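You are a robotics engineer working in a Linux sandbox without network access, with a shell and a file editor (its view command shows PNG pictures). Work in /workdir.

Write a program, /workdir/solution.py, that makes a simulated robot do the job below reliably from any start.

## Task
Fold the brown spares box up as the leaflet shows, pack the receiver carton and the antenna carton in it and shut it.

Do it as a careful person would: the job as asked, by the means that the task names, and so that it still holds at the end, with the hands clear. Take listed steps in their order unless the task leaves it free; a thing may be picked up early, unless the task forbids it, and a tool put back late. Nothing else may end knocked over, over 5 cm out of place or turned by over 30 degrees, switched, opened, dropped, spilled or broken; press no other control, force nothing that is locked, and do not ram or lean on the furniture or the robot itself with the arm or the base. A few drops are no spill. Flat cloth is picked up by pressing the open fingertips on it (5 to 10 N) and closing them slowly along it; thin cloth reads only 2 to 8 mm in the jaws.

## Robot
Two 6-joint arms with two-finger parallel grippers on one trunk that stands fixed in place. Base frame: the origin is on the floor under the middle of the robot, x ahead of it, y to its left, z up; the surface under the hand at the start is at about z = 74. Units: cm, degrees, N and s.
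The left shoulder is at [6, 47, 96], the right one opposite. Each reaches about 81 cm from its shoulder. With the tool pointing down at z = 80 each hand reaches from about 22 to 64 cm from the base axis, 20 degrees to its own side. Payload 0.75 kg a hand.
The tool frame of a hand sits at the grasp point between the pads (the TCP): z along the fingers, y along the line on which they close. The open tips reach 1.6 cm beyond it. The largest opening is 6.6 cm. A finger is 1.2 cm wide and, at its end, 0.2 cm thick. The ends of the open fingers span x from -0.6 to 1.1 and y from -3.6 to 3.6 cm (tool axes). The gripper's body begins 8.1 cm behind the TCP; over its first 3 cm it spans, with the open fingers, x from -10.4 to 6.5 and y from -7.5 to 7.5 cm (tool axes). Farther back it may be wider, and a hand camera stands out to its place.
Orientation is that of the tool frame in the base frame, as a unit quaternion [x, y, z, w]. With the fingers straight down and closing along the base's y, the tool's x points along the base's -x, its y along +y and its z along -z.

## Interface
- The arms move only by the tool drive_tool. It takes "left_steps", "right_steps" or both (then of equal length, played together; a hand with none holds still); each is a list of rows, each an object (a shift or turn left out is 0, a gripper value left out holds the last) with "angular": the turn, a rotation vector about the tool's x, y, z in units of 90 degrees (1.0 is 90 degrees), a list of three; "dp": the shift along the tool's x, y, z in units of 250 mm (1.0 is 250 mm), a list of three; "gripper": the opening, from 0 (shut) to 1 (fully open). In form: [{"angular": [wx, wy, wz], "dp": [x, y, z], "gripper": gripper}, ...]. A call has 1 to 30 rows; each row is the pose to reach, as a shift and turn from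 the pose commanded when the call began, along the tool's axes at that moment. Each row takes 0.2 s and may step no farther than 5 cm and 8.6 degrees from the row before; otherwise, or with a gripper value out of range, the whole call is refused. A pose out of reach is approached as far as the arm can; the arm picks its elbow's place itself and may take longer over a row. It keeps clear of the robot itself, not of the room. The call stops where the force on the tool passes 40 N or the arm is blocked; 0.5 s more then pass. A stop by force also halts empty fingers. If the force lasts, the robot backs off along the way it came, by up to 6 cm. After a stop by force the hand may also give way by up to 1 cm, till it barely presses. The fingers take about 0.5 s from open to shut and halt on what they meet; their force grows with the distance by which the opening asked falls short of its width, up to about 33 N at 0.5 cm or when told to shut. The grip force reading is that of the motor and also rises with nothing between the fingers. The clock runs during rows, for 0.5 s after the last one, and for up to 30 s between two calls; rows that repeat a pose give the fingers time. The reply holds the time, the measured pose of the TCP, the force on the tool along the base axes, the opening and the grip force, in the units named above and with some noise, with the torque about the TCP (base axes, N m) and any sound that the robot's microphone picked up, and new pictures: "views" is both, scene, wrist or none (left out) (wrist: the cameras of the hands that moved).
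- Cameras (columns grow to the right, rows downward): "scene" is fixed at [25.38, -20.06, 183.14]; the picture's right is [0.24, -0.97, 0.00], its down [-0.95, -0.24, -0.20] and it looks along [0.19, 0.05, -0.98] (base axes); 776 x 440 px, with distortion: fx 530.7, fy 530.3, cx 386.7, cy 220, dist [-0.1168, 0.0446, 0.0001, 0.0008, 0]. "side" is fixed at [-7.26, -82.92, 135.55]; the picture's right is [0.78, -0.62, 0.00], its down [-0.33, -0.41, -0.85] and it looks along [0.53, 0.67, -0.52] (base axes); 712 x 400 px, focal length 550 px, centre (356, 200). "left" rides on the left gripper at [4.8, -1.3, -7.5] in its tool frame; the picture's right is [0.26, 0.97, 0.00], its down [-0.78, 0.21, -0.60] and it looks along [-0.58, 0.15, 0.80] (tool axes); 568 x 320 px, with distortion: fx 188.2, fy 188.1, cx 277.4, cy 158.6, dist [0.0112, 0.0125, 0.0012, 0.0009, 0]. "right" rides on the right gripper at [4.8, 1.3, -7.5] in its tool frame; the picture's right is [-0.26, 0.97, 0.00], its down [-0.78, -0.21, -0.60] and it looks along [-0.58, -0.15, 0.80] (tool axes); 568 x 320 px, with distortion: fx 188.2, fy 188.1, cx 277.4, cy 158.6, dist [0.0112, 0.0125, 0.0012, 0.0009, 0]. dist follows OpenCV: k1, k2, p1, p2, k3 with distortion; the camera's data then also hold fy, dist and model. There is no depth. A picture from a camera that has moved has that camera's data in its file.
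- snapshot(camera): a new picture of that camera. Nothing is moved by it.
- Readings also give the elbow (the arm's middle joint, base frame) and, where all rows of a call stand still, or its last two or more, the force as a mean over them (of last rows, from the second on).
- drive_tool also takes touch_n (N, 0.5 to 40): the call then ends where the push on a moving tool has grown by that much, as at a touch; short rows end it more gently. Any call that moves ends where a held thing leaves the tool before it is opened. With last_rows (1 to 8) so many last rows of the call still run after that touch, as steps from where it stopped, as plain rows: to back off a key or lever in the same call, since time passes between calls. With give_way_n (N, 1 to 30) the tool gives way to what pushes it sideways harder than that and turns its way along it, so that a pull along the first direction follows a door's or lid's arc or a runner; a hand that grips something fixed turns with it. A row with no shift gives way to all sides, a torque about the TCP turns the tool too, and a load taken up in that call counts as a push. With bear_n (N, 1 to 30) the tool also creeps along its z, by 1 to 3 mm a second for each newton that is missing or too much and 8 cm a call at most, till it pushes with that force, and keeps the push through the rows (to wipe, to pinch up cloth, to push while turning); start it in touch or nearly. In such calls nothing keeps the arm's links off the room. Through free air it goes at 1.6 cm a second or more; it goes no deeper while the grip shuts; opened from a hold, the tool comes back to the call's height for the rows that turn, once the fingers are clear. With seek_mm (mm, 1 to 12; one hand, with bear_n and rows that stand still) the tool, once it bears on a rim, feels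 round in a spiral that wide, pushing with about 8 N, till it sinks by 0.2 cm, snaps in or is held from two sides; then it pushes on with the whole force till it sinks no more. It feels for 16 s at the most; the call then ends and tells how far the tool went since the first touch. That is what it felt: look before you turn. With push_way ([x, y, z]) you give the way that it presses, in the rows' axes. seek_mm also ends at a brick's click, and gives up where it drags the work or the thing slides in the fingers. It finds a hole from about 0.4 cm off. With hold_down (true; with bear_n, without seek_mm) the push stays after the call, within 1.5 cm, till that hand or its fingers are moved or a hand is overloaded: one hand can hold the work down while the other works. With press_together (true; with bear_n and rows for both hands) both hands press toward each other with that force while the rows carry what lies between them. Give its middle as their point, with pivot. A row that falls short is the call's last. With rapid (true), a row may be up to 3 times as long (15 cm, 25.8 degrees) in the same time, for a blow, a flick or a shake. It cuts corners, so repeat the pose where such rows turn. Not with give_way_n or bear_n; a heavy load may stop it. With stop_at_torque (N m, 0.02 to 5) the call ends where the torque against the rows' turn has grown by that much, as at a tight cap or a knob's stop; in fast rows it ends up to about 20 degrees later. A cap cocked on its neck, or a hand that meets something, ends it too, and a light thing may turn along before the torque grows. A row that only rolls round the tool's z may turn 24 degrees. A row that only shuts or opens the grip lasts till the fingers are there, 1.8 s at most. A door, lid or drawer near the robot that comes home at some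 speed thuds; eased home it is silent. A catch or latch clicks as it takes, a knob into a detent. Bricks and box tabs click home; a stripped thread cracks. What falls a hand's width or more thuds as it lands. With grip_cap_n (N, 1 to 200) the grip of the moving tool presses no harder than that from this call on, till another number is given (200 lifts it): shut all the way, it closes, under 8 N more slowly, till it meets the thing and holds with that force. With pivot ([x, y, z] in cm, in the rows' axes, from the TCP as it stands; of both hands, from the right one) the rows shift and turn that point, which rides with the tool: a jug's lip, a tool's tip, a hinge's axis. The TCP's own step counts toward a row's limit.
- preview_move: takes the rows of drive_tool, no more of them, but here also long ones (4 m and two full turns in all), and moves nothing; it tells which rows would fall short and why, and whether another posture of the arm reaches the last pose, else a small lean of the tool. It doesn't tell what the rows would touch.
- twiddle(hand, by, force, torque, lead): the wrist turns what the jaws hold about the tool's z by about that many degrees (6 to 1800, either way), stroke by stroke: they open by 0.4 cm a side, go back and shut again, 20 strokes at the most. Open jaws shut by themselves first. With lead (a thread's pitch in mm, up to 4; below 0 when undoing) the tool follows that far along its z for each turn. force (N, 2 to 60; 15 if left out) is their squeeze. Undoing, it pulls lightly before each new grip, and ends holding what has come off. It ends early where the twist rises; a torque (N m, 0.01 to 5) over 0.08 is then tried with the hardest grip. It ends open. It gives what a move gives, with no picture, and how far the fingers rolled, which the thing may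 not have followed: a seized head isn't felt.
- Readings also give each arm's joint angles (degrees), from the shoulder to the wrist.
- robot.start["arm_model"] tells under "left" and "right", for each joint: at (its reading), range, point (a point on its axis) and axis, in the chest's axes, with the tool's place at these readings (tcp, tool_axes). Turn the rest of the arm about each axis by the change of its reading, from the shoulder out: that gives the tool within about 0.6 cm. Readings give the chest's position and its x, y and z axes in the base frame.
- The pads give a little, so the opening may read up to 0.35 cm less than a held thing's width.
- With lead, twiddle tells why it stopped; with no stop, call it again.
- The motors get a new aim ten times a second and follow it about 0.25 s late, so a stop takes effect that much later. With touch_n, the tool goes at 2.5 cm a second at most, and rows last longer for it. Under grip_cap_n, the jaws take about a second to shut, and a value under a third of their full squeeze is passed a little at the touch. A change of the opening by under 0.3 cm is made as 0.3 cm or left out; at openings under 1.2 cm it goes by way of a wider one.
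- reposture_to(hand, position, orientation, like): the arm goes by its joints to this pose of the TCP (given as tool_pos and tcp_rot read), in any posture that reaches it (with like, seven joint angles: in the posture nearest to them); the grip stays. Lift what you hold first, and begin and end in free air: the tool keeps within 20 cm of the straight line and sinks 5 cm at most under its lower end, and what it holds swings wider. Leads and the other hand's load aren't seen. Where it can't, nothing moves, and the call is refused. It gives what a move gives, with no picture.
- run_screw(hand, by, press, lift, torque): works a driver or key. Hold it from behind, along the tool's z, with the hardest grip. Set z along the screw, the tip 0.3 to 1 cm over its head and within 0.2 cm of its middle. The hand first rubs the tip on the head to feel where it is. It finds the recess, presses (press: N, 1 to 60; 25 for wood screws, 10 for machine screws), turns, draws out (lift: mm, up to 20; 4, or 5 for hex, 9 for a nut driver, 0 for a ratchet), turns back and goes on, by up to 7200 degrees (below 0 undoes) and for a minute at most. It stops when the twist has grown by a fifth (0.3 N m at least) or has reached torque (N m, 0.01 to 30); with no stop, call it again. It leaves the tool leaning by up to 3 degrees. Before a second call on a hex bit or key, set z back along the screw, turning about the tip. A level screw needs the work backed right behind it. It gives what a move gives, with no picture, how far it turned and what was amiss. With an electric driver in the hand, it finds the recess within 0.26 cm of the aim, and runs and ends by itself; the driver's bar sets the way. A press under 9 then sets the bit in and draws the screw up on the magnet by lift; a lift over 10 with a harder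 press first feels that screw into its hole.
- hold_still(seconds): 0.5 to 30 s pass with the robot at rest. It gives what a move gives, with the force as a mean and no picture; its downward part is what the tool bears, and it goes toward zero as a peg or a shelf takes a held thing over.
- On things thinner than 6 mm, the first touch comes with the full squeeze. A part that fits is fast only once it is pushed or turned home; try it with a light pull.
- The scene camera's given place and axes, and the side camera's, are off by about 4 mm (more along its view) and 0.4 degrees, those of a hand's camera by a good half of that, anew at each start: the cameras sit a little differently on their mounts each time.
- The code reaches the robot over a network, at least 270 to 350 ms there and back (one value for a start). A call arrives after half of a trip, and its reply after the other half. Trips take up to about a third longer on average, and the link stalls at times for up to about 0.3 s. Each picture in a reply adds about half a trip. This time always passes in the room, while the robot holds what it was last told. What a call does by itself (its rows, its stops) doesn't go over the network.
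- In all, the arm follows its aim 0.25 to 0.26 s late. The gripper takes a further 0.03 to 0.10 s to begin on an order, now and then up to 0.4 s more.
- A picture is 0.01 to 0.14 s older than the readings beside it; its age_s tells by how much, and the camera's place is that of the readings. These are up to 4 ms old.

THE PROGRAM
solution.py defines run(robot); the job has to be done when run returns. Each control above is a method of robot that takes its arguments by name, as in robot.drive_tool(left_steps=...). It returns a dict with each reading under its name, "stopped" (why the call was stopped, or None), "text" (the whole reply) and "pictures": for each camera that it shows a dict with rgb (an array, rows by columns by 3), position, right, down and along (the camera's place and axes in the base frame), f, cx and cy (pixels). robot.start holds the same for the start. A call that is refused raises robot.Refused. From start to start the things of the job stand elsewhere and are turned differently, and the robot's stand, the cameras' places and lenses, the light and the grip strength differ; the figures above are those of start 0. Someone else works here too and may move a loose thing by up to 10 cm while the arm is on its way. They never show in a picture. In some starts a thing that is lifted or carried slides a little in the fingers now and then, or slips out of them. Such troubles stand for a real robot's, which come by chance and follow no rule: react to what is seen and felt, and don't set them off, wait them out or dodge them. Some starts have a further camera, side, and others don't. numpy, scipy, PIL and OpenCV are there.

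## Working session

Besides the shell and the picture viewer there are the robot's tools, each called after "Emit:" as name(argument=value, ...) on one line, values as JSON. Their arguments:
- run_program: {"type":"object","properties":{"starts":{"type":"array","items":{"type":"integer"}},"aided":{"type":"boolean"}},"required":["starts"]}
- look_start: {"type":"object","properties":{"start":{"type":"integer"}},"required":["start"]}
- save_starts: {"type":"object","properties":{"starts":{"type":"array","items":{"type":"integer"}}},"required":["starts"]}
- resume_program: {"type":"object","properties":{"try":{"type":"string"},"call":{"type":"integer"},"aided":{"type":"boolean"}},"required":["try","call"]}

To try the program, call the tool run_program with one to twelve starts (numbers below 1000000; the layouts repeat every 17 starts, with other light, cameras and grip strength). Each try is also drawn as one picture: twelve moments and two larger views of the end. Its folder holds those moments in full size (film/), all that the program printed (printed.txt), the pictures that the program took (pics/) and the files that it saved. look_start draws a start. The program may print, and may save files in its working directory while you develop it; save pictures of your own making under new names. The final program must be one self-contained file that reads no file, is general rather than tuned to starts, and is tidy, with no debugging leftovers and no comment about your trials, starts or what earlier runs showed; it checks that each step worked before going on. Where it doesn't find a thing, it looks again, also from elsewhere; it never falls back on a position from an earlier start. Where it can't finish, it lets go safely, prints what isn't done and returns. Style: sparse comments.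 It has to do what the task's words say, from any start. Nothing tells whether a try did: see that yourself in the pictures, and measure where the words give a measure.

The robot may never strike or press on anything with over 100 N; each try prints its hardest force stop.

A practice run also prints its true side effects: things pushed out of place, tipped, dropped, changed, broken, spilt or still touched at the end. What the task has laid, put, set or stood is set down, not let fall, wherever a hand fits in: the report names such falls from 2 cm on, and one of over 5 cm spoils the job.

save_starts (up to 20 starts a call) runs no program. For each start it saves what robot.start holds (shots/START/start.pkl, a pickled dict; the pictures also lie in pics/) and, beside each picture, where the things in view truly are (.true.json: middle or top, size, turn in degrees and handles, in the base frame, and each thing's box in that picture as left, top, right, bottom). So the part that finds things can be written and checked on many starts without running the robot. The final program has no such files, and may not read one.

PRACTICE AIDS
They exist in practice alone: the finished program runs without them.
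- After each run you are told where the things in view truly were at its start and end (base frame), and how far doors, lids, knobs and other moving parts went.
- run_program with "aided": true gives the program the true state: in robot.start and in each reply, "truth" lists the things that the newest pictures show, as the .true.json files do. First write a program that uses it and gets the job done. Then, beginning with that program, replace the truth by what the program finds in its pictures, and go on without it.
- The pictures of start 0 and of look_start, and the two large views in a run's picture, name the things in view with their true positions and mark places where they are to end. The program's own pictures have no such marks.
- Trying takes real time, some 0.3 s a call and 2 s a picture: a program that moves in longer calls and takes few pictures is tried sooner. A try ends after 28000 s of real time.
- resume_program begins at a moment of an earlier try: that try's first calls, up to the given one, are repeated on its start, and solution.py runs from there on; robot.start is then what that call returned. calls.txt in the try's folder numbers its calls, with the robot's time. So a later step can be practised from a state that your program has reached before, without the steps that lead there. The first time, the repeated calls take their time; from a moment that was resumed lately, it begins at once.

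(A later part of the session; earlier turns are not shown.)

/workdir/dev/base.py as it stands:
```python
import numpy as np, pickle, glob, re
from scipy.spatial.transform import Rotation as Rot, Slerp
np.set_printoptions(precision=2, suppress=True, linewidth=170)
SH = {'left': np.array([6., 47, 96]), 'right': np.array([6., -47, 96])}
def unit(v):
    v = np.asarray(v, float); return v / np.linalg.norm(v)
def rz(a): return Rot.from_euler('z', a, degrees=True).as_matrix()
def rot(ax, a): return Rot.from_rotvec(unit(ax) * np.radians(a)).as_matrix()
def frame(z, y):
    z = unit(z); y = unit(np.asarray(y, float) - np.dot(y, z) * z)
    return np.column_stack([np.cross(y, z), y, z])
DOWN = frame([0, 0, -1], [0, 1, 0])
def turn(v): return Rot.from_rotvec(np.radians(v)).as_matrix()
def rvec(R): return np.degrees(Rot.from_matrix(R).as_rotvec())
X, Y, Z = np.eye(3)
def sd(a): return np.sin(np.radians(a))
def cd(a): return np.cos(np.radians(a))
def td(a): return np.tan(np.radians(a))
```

```bash
cd /workdir; wc -l dev/*.py; cat mk.sh rs.sh
```

```text
    27 dev/aid.py
    18 dev/base.py
    84 dev/bot.py
    79 dev/bot_old.py
    38 dev/cal.py
    28 dev/cal2.py
    20 dev/cart.py
    18 dev/clear.py
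    10 dev/data.py
    25 dev/e1.py
    31 dev/e2.py
    21 dev/e3.py
    54 dev/e4.py
    31 dev/e5.py
    14 dev/e6.py
    17 dev/e7.py
     8 dev/e8.py
    17 dev/e9.py
    58 dev/eyes.py
     9 dev/fl.py
    14 dev/fo.py
    48 dev/hand.py
   430 dev/job.py
   331 dev/job_old.py
    33 dev/kin.py
   471 dev/lib.py
    13 dev/maps.py
    17 dev/mont.py
    32 dev/ov.py
    10 dev/rect.py
    48 dev/rep.py
    48 dev/shade.py
   188 dev/st.py
     2 dev/state.py
    10 dev/sub.py
    36 dev/t.py
    14 dev/t1.py
    12 dev/t2.py
     9 dev/t3.py
    15 dev/t4.py
     8 dev/tips.py
     6 dev/txt.py
    21 dev/util.py
   135 dev/vis.py
     1 dev/x1.py
  2559 total
#!/bin/sh
cd /workdir/dev; cat base.py kin.py bot.py vis.py eyes.py shade.py cart.py hand.py aid.py > lib.py; cat lib.py "$@" > ../solution.py
#!/bin/sh
# rs.sh RUN CALL [LAST] [extra.py] : solution resuming at the step stashed at that call
cd /workdir; python3 - "$1" "$2" <<'PY'
import sys,glob,pickle
L=pickle.load(open(sorted(glob.glob('/workdir/runs/%s*/log.pkl'%sys.argv[1]))[0],'rb')); i=int(sys.argv[2]); last={}
for e in L[:i+1]: last.update({k:v for k,v in e[2].items() if k.startswith(('left_','right_'))})
open('/workdir/dev/state.py','w').write(f"STATE = {i}, {L[i][2]['state']!r}, {last!r}\n")
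PY
echo "LAST = ${3:-None}" >> dev/state.py; ./mk.sh state.py job.py $4; python3 -c "import solution"
```

```bash
cd /workdir; sed -n 1,420p dev/job.py
```

```text
WORK_X, SIDES_Y, FRONT_Y, LID_Y = 38.5, -8, 1, 8
SPOTS = {'receiver': 53, 'antenna': 43}
LOW, HIGH = 2.6, 8.6
GRIP_X = -4
SEATS = {'receiver': 3.1, 'antenna': -2.8}
def spring_back(angle): return 0.64 * angle - 8.8
def front_point(a, b, c, d=4.4):
    """A point on the outer face of the inner wall, d from its crease, with the three front creases at a, b and c."""
    P = np.array([0, -8.7, CARD / 2])
    for r, t in ((5.68, a), (0.72, a + b), (d, a + b + c), (CARD / 2, a + b + c - 90)): P += r * np.array([0, -cd(t), sd(t)])
    return P
def lid_point(a, b=0, d=16.34, c=0, r=0):
    """A point on the outer face of the lid (d along it) or its flap (r), with the back, lid and flap creases at a, b and c."""
    P = np.array([0, 8.65, CARD / 2])
    for length, t in ((5.71, a), (d, a + b), (r, a + b + c), (CARD / 2, a + b + c - 90)): P += length * np.array([0, cd(t), sd(t)])
    return P
class Job:
    def __init__(s, robot):
        s.B = Bot(robot); s.eyes = Eyes(s.B); s.L, s.R = Hand(s, 'left'), Hand(s, 'right')
        s.box = s.edge = s.sight = s.carried = None; s.cartons = {}
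    @property
    def inner_x(s): return max(34, s.edge + 10)
    def park(s): s.L.park(); s.R.park()
    def survey(s):
        """Pictures of the table: first the scene camera's, then the hands' from above."""
        s.park(); yield s.eyes.take('scene')
        for H, y in (s.L, 20), (s.R, -20):
            H.travel(np.array([30, y, 105.]), DOWN); view = s.eyes.take(H.h); H.park(); yield view
    def look(s, *creases):
        """Finds the box, and checks these creases against the picture."""
        for view in s.survey():
            s.edge = s.edge or table_edge(view); s.sight = Sight(view, s.edge)
            box, score = s.sight.find(s.box, 13, 14) if s.box else (Blank(0, 0, 0), 0)
            if score < 0.5: box, score = s.sight.find(Blank(50, -10, 180, box.fold), 35, 180)
            if score > 0.3: break
        else: raise Stopped('the box is not in sight')
        for _ in range(3):
            s.box = box
            for k in creases: box = likeliest([s.sight], box, [{k: a} for a in range(0, 100, 10)], 15)
            if box is s.box: break
            box = s.sight.find(box, 2, 2)[0]
        s.B.log[-1][2]['box'] = vars(s.box.folded({})); tell(s, f'look {score:.2f} ' + ' '.join(f'{nick(k)}:{s.box.fold.get(k, 0):.0f}' for k in creases if len(creases) < 5)) #D
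    def confirm(s):
        """Before the first touch: is the box still where it was seen?"""
        if any(force.any() for _, _, force in s.B.aim.values()): return
        sight = Sight(s.eyes.take('scene'), s.edge)
        dbg(f'  [{len(s.B.log) - 1}] confirm {sight.find(s.box, 12, 6)[1]:.2f} {sight.shifted(s.box, 0.75)[0]:.2f}') #D
        if sight.find(s.box, 12, 6)[1] > sight.shifted(s.box, 0.75)[0] + 0.12: raise Stopped('the box was moved')
    def angle(s, k): return s.box.fold.get(k, 0)
    def expect(s, creases, angle):
        """Looks whether the creases have come to rest at about this angle."""
        s.box.fold.update(dict.fromkeys(creases, angle)); s.look(*creases)
        if min(map(s.angle, creases)) < 45: raise Stopped('the card did not stay folded')
    def recover(s):
        if s.carried: s.put_back()
        for H in s.L, s.R: H.let_go()
        s.park()
    def calibrate(s, every):
        before = s.box; views = []
        poses = [(jaw, x, y, *tilt) for jaw, x, y in ((TO_FRONT, 0, 10), (AHEAD, 4, 12), (TO_LID, 0, 4)) for tilt in ((-22, 0, 10), (22, -22, 15), (0, 25, 12))]
        for H in (s.R, s.L):
            for jaw, x, y, ax, ay, z in poses[::every]:
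                for shift in range(0, 33, 2):
                    p, R, o = H.at((x, y - 12 * (H is s.L), z), lean(ax, ay - 15 * (H is s.L), jaw), grip=OPEN)
                    p[:2] += shift * unit(SH[H.h][:2] + [20, 0] - p[:2]); p[0] = max(p[0], 31)
                    if s.B.reaches(H.h, p, R):
                        H.travel(p, R, o, z=90); views.append(s.eyes.take(H.h)); break
            H.park()
        s.look()
        if np.linalg.norm(s.box.c - before.c) > 0.5 or abs(s.box.yaw - before.yaw) > 1.5: raise Stopped('the box was moved')
        view = s.eyes.take('scene'); s.box = s.eyes.calibrate([view] + views, s.box); s.edge = table_edge(view)
        dbg('  edge', s.edge, 'dense', s.box.local(Sight(view, s.edge).find(s.box, 2, 2)[0].c)) #D
        tell(s, 'calibrated') #D
    def find_carton(s, name):
        for view in s.survey():
            c, score = search_carton(view, name)
            dbg(f'[{len(s.B.log) - 1}] {view.cam} {name} {c.x:.1f} {c.y:.1f} {c.yaw} {score:.2f}') #D
            if score > (0.55 if name == 'receiver' else 0.45): break
        else: raise Stopped(f'the {name} carton is not in sight')
        s.cartons[name] = c
    def in_box(s, c): return s.angle('front') > 45 and np.abs(s.box.local(c.c)).max() < 8
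    def fetch(s, name):
        """Takes a carton by its long sides with the left hand and lifts it clear."""
        R = lean(0, 0)
        for _ in range(5):
            if name not in s.cartons: s.find_carton(name)
            c = s.cartons.pop(name); c.yaw = (c.yaw - 90) % 180 + 90; H = s.L.on(c); floor = CARD * s.in_box(c)
            if not H.reaches((0, 0, 0), R):
                s.drag(c, c.c + 9 * unit((SH['left'] - c.c) * [1, 1, 0])); continue
            if floor and np.linalg.norm(c.c - s.box.c) > 3.6:
                s.R.hold((0, 11.5, CARD), lean(0, 25)); s.drag(c, s.box.c); continue
            H.travel(*H.at((3.5, 0, 9), R, grip=OPEN))
            seen, score = search_carton(s.eyes.take(H.h), name, c)
            t = true_state(s.B.last)[2].get(name + ' carton'); dbg(f'[{len(s.B.log) - 1}] hover {name} {seen.x:.1f} {seen.y:.1f} {seen.yaw} {score:.2f}', t and (t['centre'], t['yaw'] % 180)) #D
            if score < (0.25 if floor else 0.42): continue
            seen.yaw = (seen.yaw - c.yaw + 90) % 180 - 90 + c.yaw
            if np.linalg.norm(seen.c - c.c) < 2 and abs(seen.yaw - c.yaw) < 20: break
            s.cartons[name] = seen
        else: raise Stopped(f'the {name} carton does not stay put')
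        H = s.L.on(seen)
        H.go(H.at((0, 0, 7), R), H.at((0, 0, 2.5), R), v=2, hold=2, free=True)
        H.go(H.at((0, 0, floor + 0.45), R), v=0.7, hold=2)
        H.go(H.at((0, 0, floor + 0.45), R, grip=0), hold=5, grip_cap_n=15)
        peek(s, H.h, f'gripped {H.w} {H.squeeze} {H.tip()}') #D
        s.carried = name; s.carry(seen, HIGH if floor else LOW)
        return seen
    def carry(s, place, height):
        """Moves the held carton level to above this place, and checks that it is still held."""
        H = s.L.on(place); name = s.carried
        try:
            H.go(H.at((0, 0, height), lean(0, 0)), v=2.5 if height > 2 else 1, hold=2, carry=True, free=True)
        finally:
            if abs(H.w - CARTONS[name][1]) > 0.6: s.carried = None
        if not s.carried: raise Stopped(f'the {name} carton is not in the jaws')
    def drag(s, c, goal):
        """Slides a carton that can't be gripped where it lies."""
        H = s.L.on(Blank(c.x, c.y, 180)); way = H.thing.local(goal); ori = lambda a: rot(np.cross(Z, way), a) @ lean(0, 0)
        tilt = next((a for a in range(0, 50, 5) if H.reaches((0, 0, 9), ori(a))), 50)
        H.hold((0, 0, THICK), ori(tilt), 0, 5)
        H.go(H.at(H.tip() + way, ori(max(tilt - 15, 0)), F=-5 * Z), v=1, hold=2, free=True); H.lift()
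    def set_down(s, place, floor):
        H = s.L.on(place); R = lean(0, 0); P = np.array([0, 0, floor + 0.45]); name = s.carried
        s.carry(place, floor + 1.25); s.carried = None
        H.go(H.at(P - 0.15 * Z, R), v=0.4, hold=1)
        peek(s, H.h, f'down {H.w} {H.squeeze} {H.tip()}') #D
        H.go(H.at(P, R, grip=CARTONS[name][1] + 0.7), hold=3)
        H.go(H.at(P + 2 * Z, R), v=0.7, grip_cap_n=200); H.go(H.at(P + 9 * Z, R), v=2, hold=1, free=True)
        s.cartons[name] = place
    def put_back(s):
        """Carries the held carton to its spot beside the work."""
        x, y, z = s.B.pose('left')[0]; spot = Blank(max(30, s.edge + 8.5), SPOTS[s.carried], 180)
        height = HIGH if z > TABLE + 6 or s.in_box(Blank(x, y, 0)) else LOW
        for place in Blank(x, y, 180), Blank(spot.x, y, 180), spot: s.carry(place, height)
        s.set_down(spot, 0)
    def put_aside(s, name):
        s.fetch(name); s.put_back()
    def slide(s, x, y):
        H = s.R; R = lean(0, 10)
        for _ in range(3):
            if np.hypot(s.box.x - x, s.box.y - y) < 1.2: break
            H.hold((0, 3, CARD), R, 1.5, 8)
            P = H.tip(); s.box.x, s.box.y = x, y
            for _ in range(2): H.go(H.at(P, R, F=-8 * Z), v=1.2, hold=2, free=True)
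            s.look()
    def place_box(s, x, y):
        s.slide(x, y)
        if abs(s.box.yaw % 360 - 180) > 5: s.square(x, y); s.slide(x, y)
    def lay_out(s):
        s.look(); s.place_box(s.inner_x, SIDES_Y)
    def square(s, x, y):
        walled = s.box.fold.get('front', 0) > 45
        grips = [(s.L, (0, -2 if walled else -11.5, CARD), lean(0, -25)), (s.R, (0, 24 if walled else 19, CARD), lean(0, 10))]
        for H, P, R in grips: H.hold(P, R, 1.5, 7)
        b = s.box; steps = [Blank(b.x, b.y, a) for a in np.linspace(b.yaw % 360, 180, 8)] + [Blank(x, y, 180)]
        ways = {H.h: [H.on(b).at(H.tip(), R, F=-7 * Z, n=2) for b in steps] for H, P, R in grips}
        s.B.go(**ways, hold=2, free=True)
        for _ in range(2): s.B.go(**{h: way[-1:] for h, way in ways.items()}, hold=1, free=True)
        s.box = Blank(x, y, 180, b.fold); s.look()
    def pinch(s, H, edge, out, jaws, span, top=42):
        """Starts a crease: grips the panel between its edge and the card beyond the crease, and rolls it up."""
        out = np.array([*out, 0.]); axis = np.cross(out, Z); w = min(span + 0.9, OPEN)
        start = np.array([*edge, CARD]) - (w - 0.3) * out; N = -19 * Z - 4 * out
        ori = lambda a: rot(axis, a - np.degrees(0.33 / w)) @ lean(0, 0, jaw)
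        for jaw in jaws:
            if all(H.reaches(start + 3 * out, ori(a), 0) for a in (0, top)): break
        k = np.sign(np.dot(out[:2], jaw))
        H.travel(*H.at(start + 7 * Z, ori(0), -k, grip=w))
        peek(s, H.h, f'hover {jaw}') #D
        H.land(start, ori(0), -k, 19); P = H.tip(-k)
        H.go(H.at(P, ori(0), -k, w - 0.35, grip=w - 1.05, F=N), hold=4, grip_cap_n=11)
        log = [P - start, H.w, H.squeeze] #D
        for a in np.arange(6, top + 1, 6):
            P[2] = H.tip(-k)[2]
            H.go(H.at(P, ori(a), -k, H.w, grip=w - 1.4 if a == 30 else None, F=N), w=3, hold=1, grip_cap_n=11 if a < 24 else 8)
            log.append((H.w, H.squeeze)) #D
            if H.squeeze < 1.5: break
        peek(s, H.h, f'rolled {H.tip(-k) - start} {log}') #D
        P = H.tip(-k)
        H.go(H.at(P, ori(a), -k, F=-3 * Z, n=3), H.at(P + 0.6 * Z, ori(a), -k, grip=OPEN, n=2), hold=1)
        H.go(H.at(P + 3 * Z - out, ori(a - 10), -k), H.at(P + 7 * Z, ori(0), -k), v=1.5, grip_cap_n=200)
        if a < 36: raise Stopped('the card slipped out of the pinch')
    def side(s, u):
        s.place_box(s.inner_x if u < 0 else WORK_X, SIDES_Y)
        if s.angle(('side', u)) < 25:
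            s.pinch(s.R, (13.85 * u, 4), (u, 0), [TO_FRONT, TO_LID], 5.7); s.box.fold['side', u] = 19; s.look()
        H = s.R; k = -u; R = lean(0, 15, TO_LID); y = 3
        s.L.hold((0, -6, CARD), lean(0, -35, TO_FRONT), force=18)
        def way(a):
            r = 5.7 if a < 90 else 4.4; drop = 1.3 * (a < 90)
            return (u * (8.15 + r * cd(a) + .15 * sd(a)), y, 0.15 + r * sd(a) - .15 * cd(a) - drop)
        H.travel(*H.at((u * 14.6, y, 7), R, k, grip=OPEN))
        H.go(H.at((u * 14.6, y, 0.6), R, k), v=1.5, hold=2, free=True)
        H.go(H.at(way(17), R, k, F=-5 * u * X), v=.5, hold=2)
        H.go(*[H.at(way(a), R, k, F=-5 * u * X) for a in (30, 45, 60)], v=.6, hold=1)
        H.go(H.at(way(80), R, k), H.at(way(90), R, k), H.at(way(105), R, k), v=1, hold=1, free=True)
        peek(s, H.h, f'mid {H.tip(k) - way(105)}') #D
        H.go(H.at(way(120), R, k), v=1, hold=1, free=True)
        for _ in range(3): H.go(H.at(way(134), R, k), hold=2, free=True)
        s.B.call('hold_still', seconds=3)
        peek(s, H.h, f'over {H.tip(k) - way(134)}') #D
        H.go(*[H.at(way(a), R, k) for a in (120, 105, 90)], H.at((u * 10.7, y, 4.8), R, k), H.at((u * 10.7, y, 8), R, k), v=1.5)
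        s.expect([('side', u)], 74)
    def start_inner(s):
        s.place_box(WORK_X - 0.5, FRONT_Y)
        s.pinch(s.L, (0, -20.6), (0, -1), [AHEAD], 5.7); s.box.fold['inner'] = 15; s.look()
    def ear(s, H, u, v, start, top):
        side = 89 if start else 74; R = lean(-u * max(0, (top - 150) + (side - 85)), 40 * v, (v, 0))
        def way(a, off=0.45, t=0.9):
            r = np.interp(a, [90, 148], [5.2, 4.6])
            e = r * cd(a) + off * sd(a); n = r * sd(a) - off * cd(a)
            return np.array([u * (8.15 + t * cd(side) - n * sd(side)), v * (8.35 + e), max(1.1, 0.15 + t * sd(side) + n * cd(side))])
        P = way(start, 2.4 if start else 3.8)
        H.travel(*H.at(P + 7 * Z, R, grip=0)); H.go(H.at(P, R), v=1.5, hold=1, free=True)
        H.go(*[H.at(way(a), R) for a in range(start, top - 10, 15)], v=1, hold=1, free=True)
        H.go(H.at(way(top), R), hold=3, free=True)
        peek(s, H.h, f'ear {H.tip() - way(top)}') #D
        H.go(*[H.at(way(a), R) for a in (145, 130, 115, 100, 85, 70)], H.at(way(70) + 6 * Z, R), v=1.5)
    def ears(s, v):
        if v > 0: H = s.R; s.L.hold((0, -4, CARD), lean(0, -35))
        else: H = s.L; s.R.hold((0, 11.5, CARD), lean(0, 25))
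        for u in (1, -1):
            if s.angle(('ear', u, v)) < 60: s.ear(H, u, v, 0, 146)
        s.expect([('ear', u, v) for u in (1, -1)], 79)
    def raise_front(s):
        H = s.L; k = -1; way = front_point; R = lean(0, -50)
        s.R.hold((0, 3, CARD), lean(0, 25, TO_LID), 0, 12)
        H.travel(*H.at((0, -22, 7), R, k, grip=0)); H.go(H.at((0, -22, 0.7), R, k), v=1.5, hold=2, free=True)
        H.go(H.at((0, -19.3, 0.7), R, k), *[H.at(way(*a), R, k) for a in ((15, 3, 20), (30, 4, 22), (45, 5, 23), (65, 6, 24), (82, 6, 24))], v=.8, hold=1, free=True)
        peek(s, H.h, 'up') #D
        H.go(*[H.at(way(*a), R, k) for a in ((65, 3, 18), (45, 0, 14), (30, 0, 14))], v=1.5, hold=1, free=True)
        s.R.lift(8); s.box.fold.update(front=39, inner=16)
        peek(s, H.h, 'rest') #D
    def front(s):
        H = s.L; R = lean(0, -42); way = lambda *angles, **more: H.at(front_point(*angles, 2.8) + GRIP_X * X, R, -1, **more)
        if s.angle('inner') > 45: raise Stopped('the inner wall is bent out of shape')
        s.raise_front(); s.brace()
        H.go(way(30, 0, 14, grip=0), way(42, 0, 14), way(55, 3, 18), way(62, 4, 20, grip=6, n=8), way(75, 6, 24, w=6), way(89, 9, 28, w=6), v=.8, hold=1, free=True)
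        peek(s, H.h, 'up') #D
        H.go(way(90, 25, 36, n=6), hold=1)
        s.box.fold.update(front=40, top=25, inner=90); s.roll()
        if not s.B.heard('click'): s.seat_tabs()
        s.R.lift(6); s.R.park()
        for w in (2, 3, 5): H.go(H.at((GRIP_X, -9.4 + w / 2, 1.5), lean(0, 0), grip=w, n=2), hold=1)
        peek(s, H.h, f'open {H.w} {H.tip()} {H.squeeze}') #D
        H.lift(8)
        if not s.B.heard('click'): raise Stopped('the tabs did not click')
        s.box.fold.update({('side', u): 89 for u in (1, -1)}, front=90, top=88, inner=92)
        s.box.fold.update({('ear', u, -1): 90 for u in (1, -1)}); s.expect(['front'], 90)
    def brace(s):
        """Holds both sides upright by drawing the back ears together under the right hand's fingers."""
        H = s.R; R = lean(0, 60, TO_FRONT); at = lambda z, **more: H.at((0, 4.2, z), R, **more)
        stroke = (5.6, 6.6, 3), (5.2, 6.6, 6), (4.9, 5.8, 7), (4.6, 5.0, 8), (4.3, 4.2, 10), (4.2, 3.5, 12), (4.1, 2.9, 13), (4.0, 2.5, 14)
        H.travel(*at(11, grip=OPEN)); H.go(at(7.5), v=0.7, hold=2, free=True)
        peek(s, H.h, f'above {H.tip()}') #D
        H.go(*[at(z, grip=w, F=-f * Z, n=n) for z, w, f in stroke for n in (3, 2)], hold=1)
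        peek(s, H.h, f'braced {H.tip()} {H.w} {H.squeeze}') #D
    def straddle(s, b, c, d, tilt, **more):
        """The left hand's pose with one fingertip on the inner wall and the other outside the upright front wall."""
        P = front_point(89.5, b, c, d)
        return s.L.at(P + GRIP_X * X, lean(0, -tilt), -1, grip=min((P[1] + 9.0) / cd(tilt), 6), **more)
    def roll(s):
        """Rolls the inner wall over the ears and squeezes it to the front wall."""
        H = s.L
        for pose in (50, 40, 2.8, 40), (72, 42, 2.8, 25), (85, 45, 3.4, 10), (88, 48, 4.4, 3), (88, 55, 5, 0):
            H.go(s.straddle(*pose, n=6), hold=1)
        peek(s, H.h, f'rolled {H.tip(-1) - front_point(89.5, *pose[:3])} {H.w} {H.squeeze}') #D
        for w in (3.6, 2.9, 2.2, 1.5, 0.9, 0, 0):
            H.go(H.at((GRIP_X, -8.85 + max(w, 1) / 2, 2), lean(0, 0), grip=w, n=2), hold=2)
        peek(s, H.h, f'shut {H.w} {H.tip()} {H.squeeze}') #D
        s.box.x, s.box.y, _ = s.box.W(0, H.tip()[1] + 8.35, 0)
    def seat_tabs(s):
        """While the left hand keeps the wall shut and strokes it downward, the right hand presses on its top till the tabs click."""
        L, H = s.L, s.R.on(s.box); R = lean(28, 15, TO_FRONT); P = np.array([4.5, -8.1, 6.3])
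        H.lift(5); H.travel(*H.at(P + 4 * Z, R, grip=0)); H.land(P, R, force=8); P, Q = H.tip(), L.tip()
        peek(s, H.h, f'landed {P} {Q}') #D
        for force in 18, 24, 28, 28:
            L.go(L.at(Q, lean(0, 0), grip=0, w=1), hold=3, grip_cap_n=8)
            s.B.go(left=[L.at(Q - 0.5 * Z, lean(0, 0), F=-12 * Z)], right=[H.at(P, R, F=-force * Z)], hold=6)
            peek(s, H.h, f'pressed {H.tip()} {s.B.last["right_wrist_force"]} {L.tip()} {s.B.last["left_wrist_force"]} {L.squeeze}') #D
            if s.B.heard('click'): break
            L.go(L.at(L.tip(), lean(0, 0), grip=0, w=1), hold=3, grip_cap_n=200); Q = L.tip()
            peek(s, L.h, f'squeezed {L.w} {L.squeeze}') #D
    def steady(s, force=10): s.L.hold((0, -7.3, 6.0), lean(0, -50), 0, force)
    def square_ears(s):
        s.steady()
        for u in (1, -1): s.ear(s.R, u, 1, 55, 162)
        s.expect([('ear', u, 1) for u in (1, -1)], 89)
    def start_flap(s):
        s.place_box(s.inner_x, LID_Y)
        s.pinch(s.R, (0, 35.6), (0, 1), [AHEAD], 4.9); s.box.fold['flap'] = 21; s.look()
    def back(s):
        s.square_ears(); s.start_flap()
        H = s.R; R = lean(0, 50); k = 1; way = lid_point; s.steady()
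        H.travel(*H.at((0, 37, 7), R, k, grip=0)); H.go(H.at((0, 37, 0.7), R, k), v=1.5, hold=2, free=True)
        H.go(H.at((0, 34, 0.7), R, k), *[H.at(way(a, 3, c=22, r=3), R, k) for a in (8, 16, 24, 32)], v=1.2, hold=1, free=True)
        H.go(*[H.at(way(a, 3, c=22, r=3), R, k) for a in range(40, 97, 8)], v=2, hold=1, free=True)
        seen = likeliest([Sight(s.eyes.take('scene'), s.edge)], s.box, [dict(back=88, lid=12), dict(back=14, lid=80), dict(back=0, lid=0)])
        tell(s, f"up {seen.fold.get('back')}") #D
        H.go(*[H.at(way(a, 3, c=22, r=3), R, k) for a in range(88, 23, -8)], v=2.5, hold=1, free=True)
        P = H.tip(k); H.go(H.at(P + 5 * Y, R, k), H.at(P + 5 * Y + 12 * Z, R, k))
        R = lean(0, 0); inside = lambda a: way(a, 0, 8) + 0.3 * Z
        H.go(H.at(inside(45) + 14 * Z, R), H.at(inside(45) + 4 * Z, R), *[H.at(inside(a), R) for a in (45, 30, 15, 6)], v=2, hold=1, free=True)
        H.land(inside(0), R, force=6); H.lift(12); s.look()
        if seen.fold.get('back') != 88: raise Stopped('the back wall did not rise')
    def over(s, hinge, out, jaw, top, tilt, span=4.9):
        H = s.R; out = np.array([*out, 0.]); k = np.sign(np.dot(out[:2], jaw)); R = lean(0, tilt, jaw); hinge = np.array([*hinge, 0.15])
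        def way(a):
            r = span if a < 90 else span - 1.1
            return hinge + (r * cd(a) + .15 * sd(a)) * out + (r * sd(a) - .15 * cd(a) - 1.1 * (a < 90) + 0.3 * (a < 20)) * Z
        P = hinge + (span + 0.8) * out
        H.travel(*H.at(P + 7 * Z, R, k, grip=OPEN))
        H.go(H.at(P + 0.45 * Z, R, k), v=1.5, hold=2, free=True)
        H.go(H.at(way(17), R, k, F=-5 * out), v=.5, hold=2)
        H.go(*[H.at(way(a), R, k, F=-5 * out) for a in (30, 45, 60)], v=.6, hold=1)
        H.go(*[H.at(way(a), R, k) for a in np.arange(80, top - 4, 12)], v=1, hold=1, free=True)
        for _ in range(2): H.go(H.at(way(top), R, k), hold=2, free=True)
        peek(s, H.h, f'over {H.tip(k) - way(top)}') #D
        H.go(*[H.at(way(a), R, k) for a in np.arange(top - 15, spring_back(top) - 16, -15)], v=1.5)
        H.go(H.at(H.tip(k) + 0.7 * out, R, k), H.at(H.tip(k) + 0.7 * out + 5 * Z, R, k), v=1.5)
    def hold_lid(s): s.L.hold((0, 16.5, CARD), lean(0, -31, TO_FRONT), force=18)
    def wing(s, u):
        s.place_box(s.inner_x if u < 0 else WORK_X, LID_Y)
        if s.angle(('wing', u)) < 25:
            s.pinch(s.R, (12.6 * u, 24), (u, 0), [TO_FRONT, TO_LID][::-u], 4.9); s.box.fold['wing', u] = 20; s.look()
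        s.hold_lid(); s.over((7.7 * u, 24), (u, 0), TO_LID, 160, 15); s.expect([('wing', u)], 91)
    def flap(s):
        if s.angle('flap') < 10: s.start_flap()
        s.hold_lid(); s.over((0, 30.7), (0, 1), AHEAD, 107, 0)
        close = Sight(s.eyes.take('right'), s.edge); s.box.fold['flap'] = 55; s.look()
        s.box = likeliest([close, s.sight], s.box, [{'flap': a} for a in (0, 20, 45, 65)], 15)
        tell(s, f"flap {s.angle('flap')}") #D
        if s.angle('flap') < 40: raise Stopped('the flap did not stay folded')
    def pack(s, name):
        at = lambda y: Blank(*s.box.W(0, y, 0)[:2], s.box.yaw); seat = SEATS[name]
        if not s.in_box(s.fetch(name)):
            s.carry(at(-16), LOW); s.confirm(); s.carry(at(-16), HIGH)
        s.carry(at(seat), HIGH); s.set_down(at(seat), CARD); s.look()
        c, score = search_carton(s.sight.view, name, s.box, 8); del s.cartons[name]
        t = true_state(s.B.last)[2].get(name + ' carton'); dbg('  carton', s.box.local(c.c), c.yaw, score, t and (s.box.local(t['centre']), t['yaw'] - s.box.yaw, t['tilt'])) #D
        if score < 0.25 or np.linalg.norm(c.c - at(seat).c) > 2: raise Stopped(f'the {name} carton is not in its place')
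    def rear(s):
        """Lifts the lid by its flap till the back wall stands, then takes it lower down."""
        H = s.R; k = 1; way = lid_point; ori = lambda t: lean(0, np.interp(t, (70, 125), (50, 25))); R = ori(0)
        s.steady()
        if s.angle('back') + s.angle('lid') < 35:
            H.travel(*H.at((0, 36, 7), R, k, grip=0)); H.go(H.at((0, 35, 1.5), R, k), v=1.5, hold=2, free=True)
            H.go(*[H.at(way(a, 2, c=62, r=2), R, k) for a in (0, 8, 16, 24, 32)], v=1.2, hold=1, free=True)
            H.go(*[H.at(way(min(t, 90), max(t - 90, 5), c=62, r=2), ori(t), k) for t in range(40, 129, 8)], v=2, hold=2, free=True)
            peek(s, 'scene', 'up') #D
            H.go(*[H.at(way(a, b, c=56, r=2), ori(a + b), k) for a, b in ((85, 33), (78, 29), (70, 25), (62, 22), (54, 19), (46, 16), (38, 14), (30, 12))], v=2.5, hold=1, free=True)
        else: H.travel(*H.at((0, 36, 14), R, k, grip=0))
        R = lean(0, 55); H.go(H.at(way(25, 10, 16), R, k), H.at(way(28, 12, 12), R, k), v=2, hold=1, free=True)
        H.go(*[H.at(way(a, 18, 12), R, k) for a in range(40, 91, 10)], v=2, hold=1, free=True)
        H.go(H.at(way(90, 28, 10), lean(0, 45), k), H.at(way(90, 32, 5.2), lean(0, 35), k), v=1.5, hold=1, free=True)
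        s.box.fold.update(back=50, lid=30)
        peek(s, 'left', 'bent') #D
    def cup(s, phi, d=5.2):
        P = lid_point(89, 91 - phi, d)
        return s.R.at(P, lean(0, 35), 1, grip=min((8.95 - P[1]) / cd(35), OPEN))
    def watch_lid(s, lids, flaps):
        """Measures the box, its lid and its flap while the right hand holds them; gives whether the flap is in."""
        sight = Sight(s.eyes.take('scene'), s.edge); box = s.box.folded(dict(back=90, lid=np.mean(lids), flap=flaps[0]))
        for _ in range(2):
            box = sight.find(box, 2, 2)[0]
            box = likeliest([sight], box, [dict(lid=a, flap=c) for a in lids for c in flaps])
        s.box = box
        s.B.log[-1][2]['box'] = vars(s.box.folded({})); tell(s, f"watch {s.angle('lid')} {s.angle('flap')}") #D
        return s.angle('flap') > 70
    def tuck(s):
        """The left hand guides the flap's edge over the front wall while the right hand lowers the lid."""
        L, R = s.L, s.R; T = lean(0, -27)
        L.go(L.at((0, -15, 7.8), T), hold=2, free=True)
        s.watch_lid(range(58, 76, 3), [55])
        R.go(s.cup(23), v=.3, hold=2, free=True)
        L.go(L.at((0, -12, 8), T), hold=2, free=True)
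        L.go(L.at((0, -10.5, 8), T), L.at((0, -9, 7.2), T), L.at((0, -7.4, 6.6), T, F=2 * Y), v=.5, hold=2)
        peek(s, 'scene', f'horn {L.tip()}') #D
        s.B.go(left=[L.at((0, -7.4, 6.4), lean(0, -34), F=2 * Y, n=6)], right=[s.cup(16)], v=.2, hold=2)
        peek(s, 'scene', f'in {L.tip()}') #D
        s.B.go(left=[L.at((0, -7.7, 6.4), lean(0, -42), n=6)], right=[s.cup(10)], v=.2, hold=2)
        peek(s, 'scene', f'in {L.tip()}') #D
        L.go(L.at((0, -10, 7), lean(0, -42)), L.at((0, -17, 8), T), v=1.5)
        return s.watch_lid(range(68, 90, 4), [90, 55, 35])
    def shut(s):
        L, R = s.L, s.R; s.rear()
        R.go(s.cup(50), s.cup(40), s.cup(28), v=.4, hold=2, free=True)
        L.lift(1); L.go(L.at((0, -13.5, 7.8), lean(0, -45)), v=1.5)
        for _ in range(3):
            R.go(s.cup(23), v=.3, hold=2, free=True)
            if s.tuck(): break
        else: raise Stopped('the flap did not go in')
        T = lean(0, -15)
        L.go(L.at((0, -14, 14), T), L.at((0, -6, 12), T), hold=1, free=True); L.go(L.at((0, -6.3, 6.1), T, F=-3 * Z), v=.3, hold=3)
        peek(s, 'scene', f'shut {L.tip()}') #D
        R.go(R.at(R.tip() + [0, 3, 4], lean(0, 35), grip=OPEN)); R.park(); L.lift(5); L.park()
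        s.B.call('hold_still', seconds=3); s.box.fold.update(back=90, lid=90, flap=90); s.look('back', 'lid')
        if min(s.angle('back'), s.angle('lid')) < 85: raise Stopped('the lid sprang open')
    def steps(s):
        return [('find the blank', s.look), ('learn the arms\' errors', s.calibrate, 2),
                ('put the receiver carton aside', s.put_aside, 'receiver'), ('put the antenna carton aside', s.put_aside, 'antenna'),
                ('lay the blank square', s.lay_out), ('learn the arms\' errors', s.calibrate, 1),
                ('fold the far side up', s.side, -1), ('fold the near side up', s.side, 1), ('start the inner wall', s.start_inner),
                ('fold the back ears in', s.ears, 1), ('fold the front ears in', s.ears, -1), ('roll the front wall over', s.front),
                ('fold the back wall up', s.back), ('fold the far wing in', s.wing, -1), ('fold the near wing in', s.wing, 1), ('fold the flap in', s.flap),
                ('pack the receiver carton', s.pack, 'receiver'), ('pack the antenna carton', s.pack, 'antenna'), ('shut the lid', s.shut)]
    def attempt(s, what, step, *args):
        for again in range(4):
            try:
                if again:
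                    s.recover(); s.look(*[k for k in PANELS if k not in ('base', 'top', 'flap')])
                    dbg('  believed', {nick(k): a for k, a in s.box.fold.items()}) #D
                step(*args)
                return True
            except Stopped as why:
                print(f'Trouble ({what}): {why}')
                dbg(f'!! [{len(s.B.log) - 1}] {why}'); peek(s, 'scene') #D
        return False
def run(robot):
    job = Job(robot); steps = job.steps()
    first = unstash(job) #D
```

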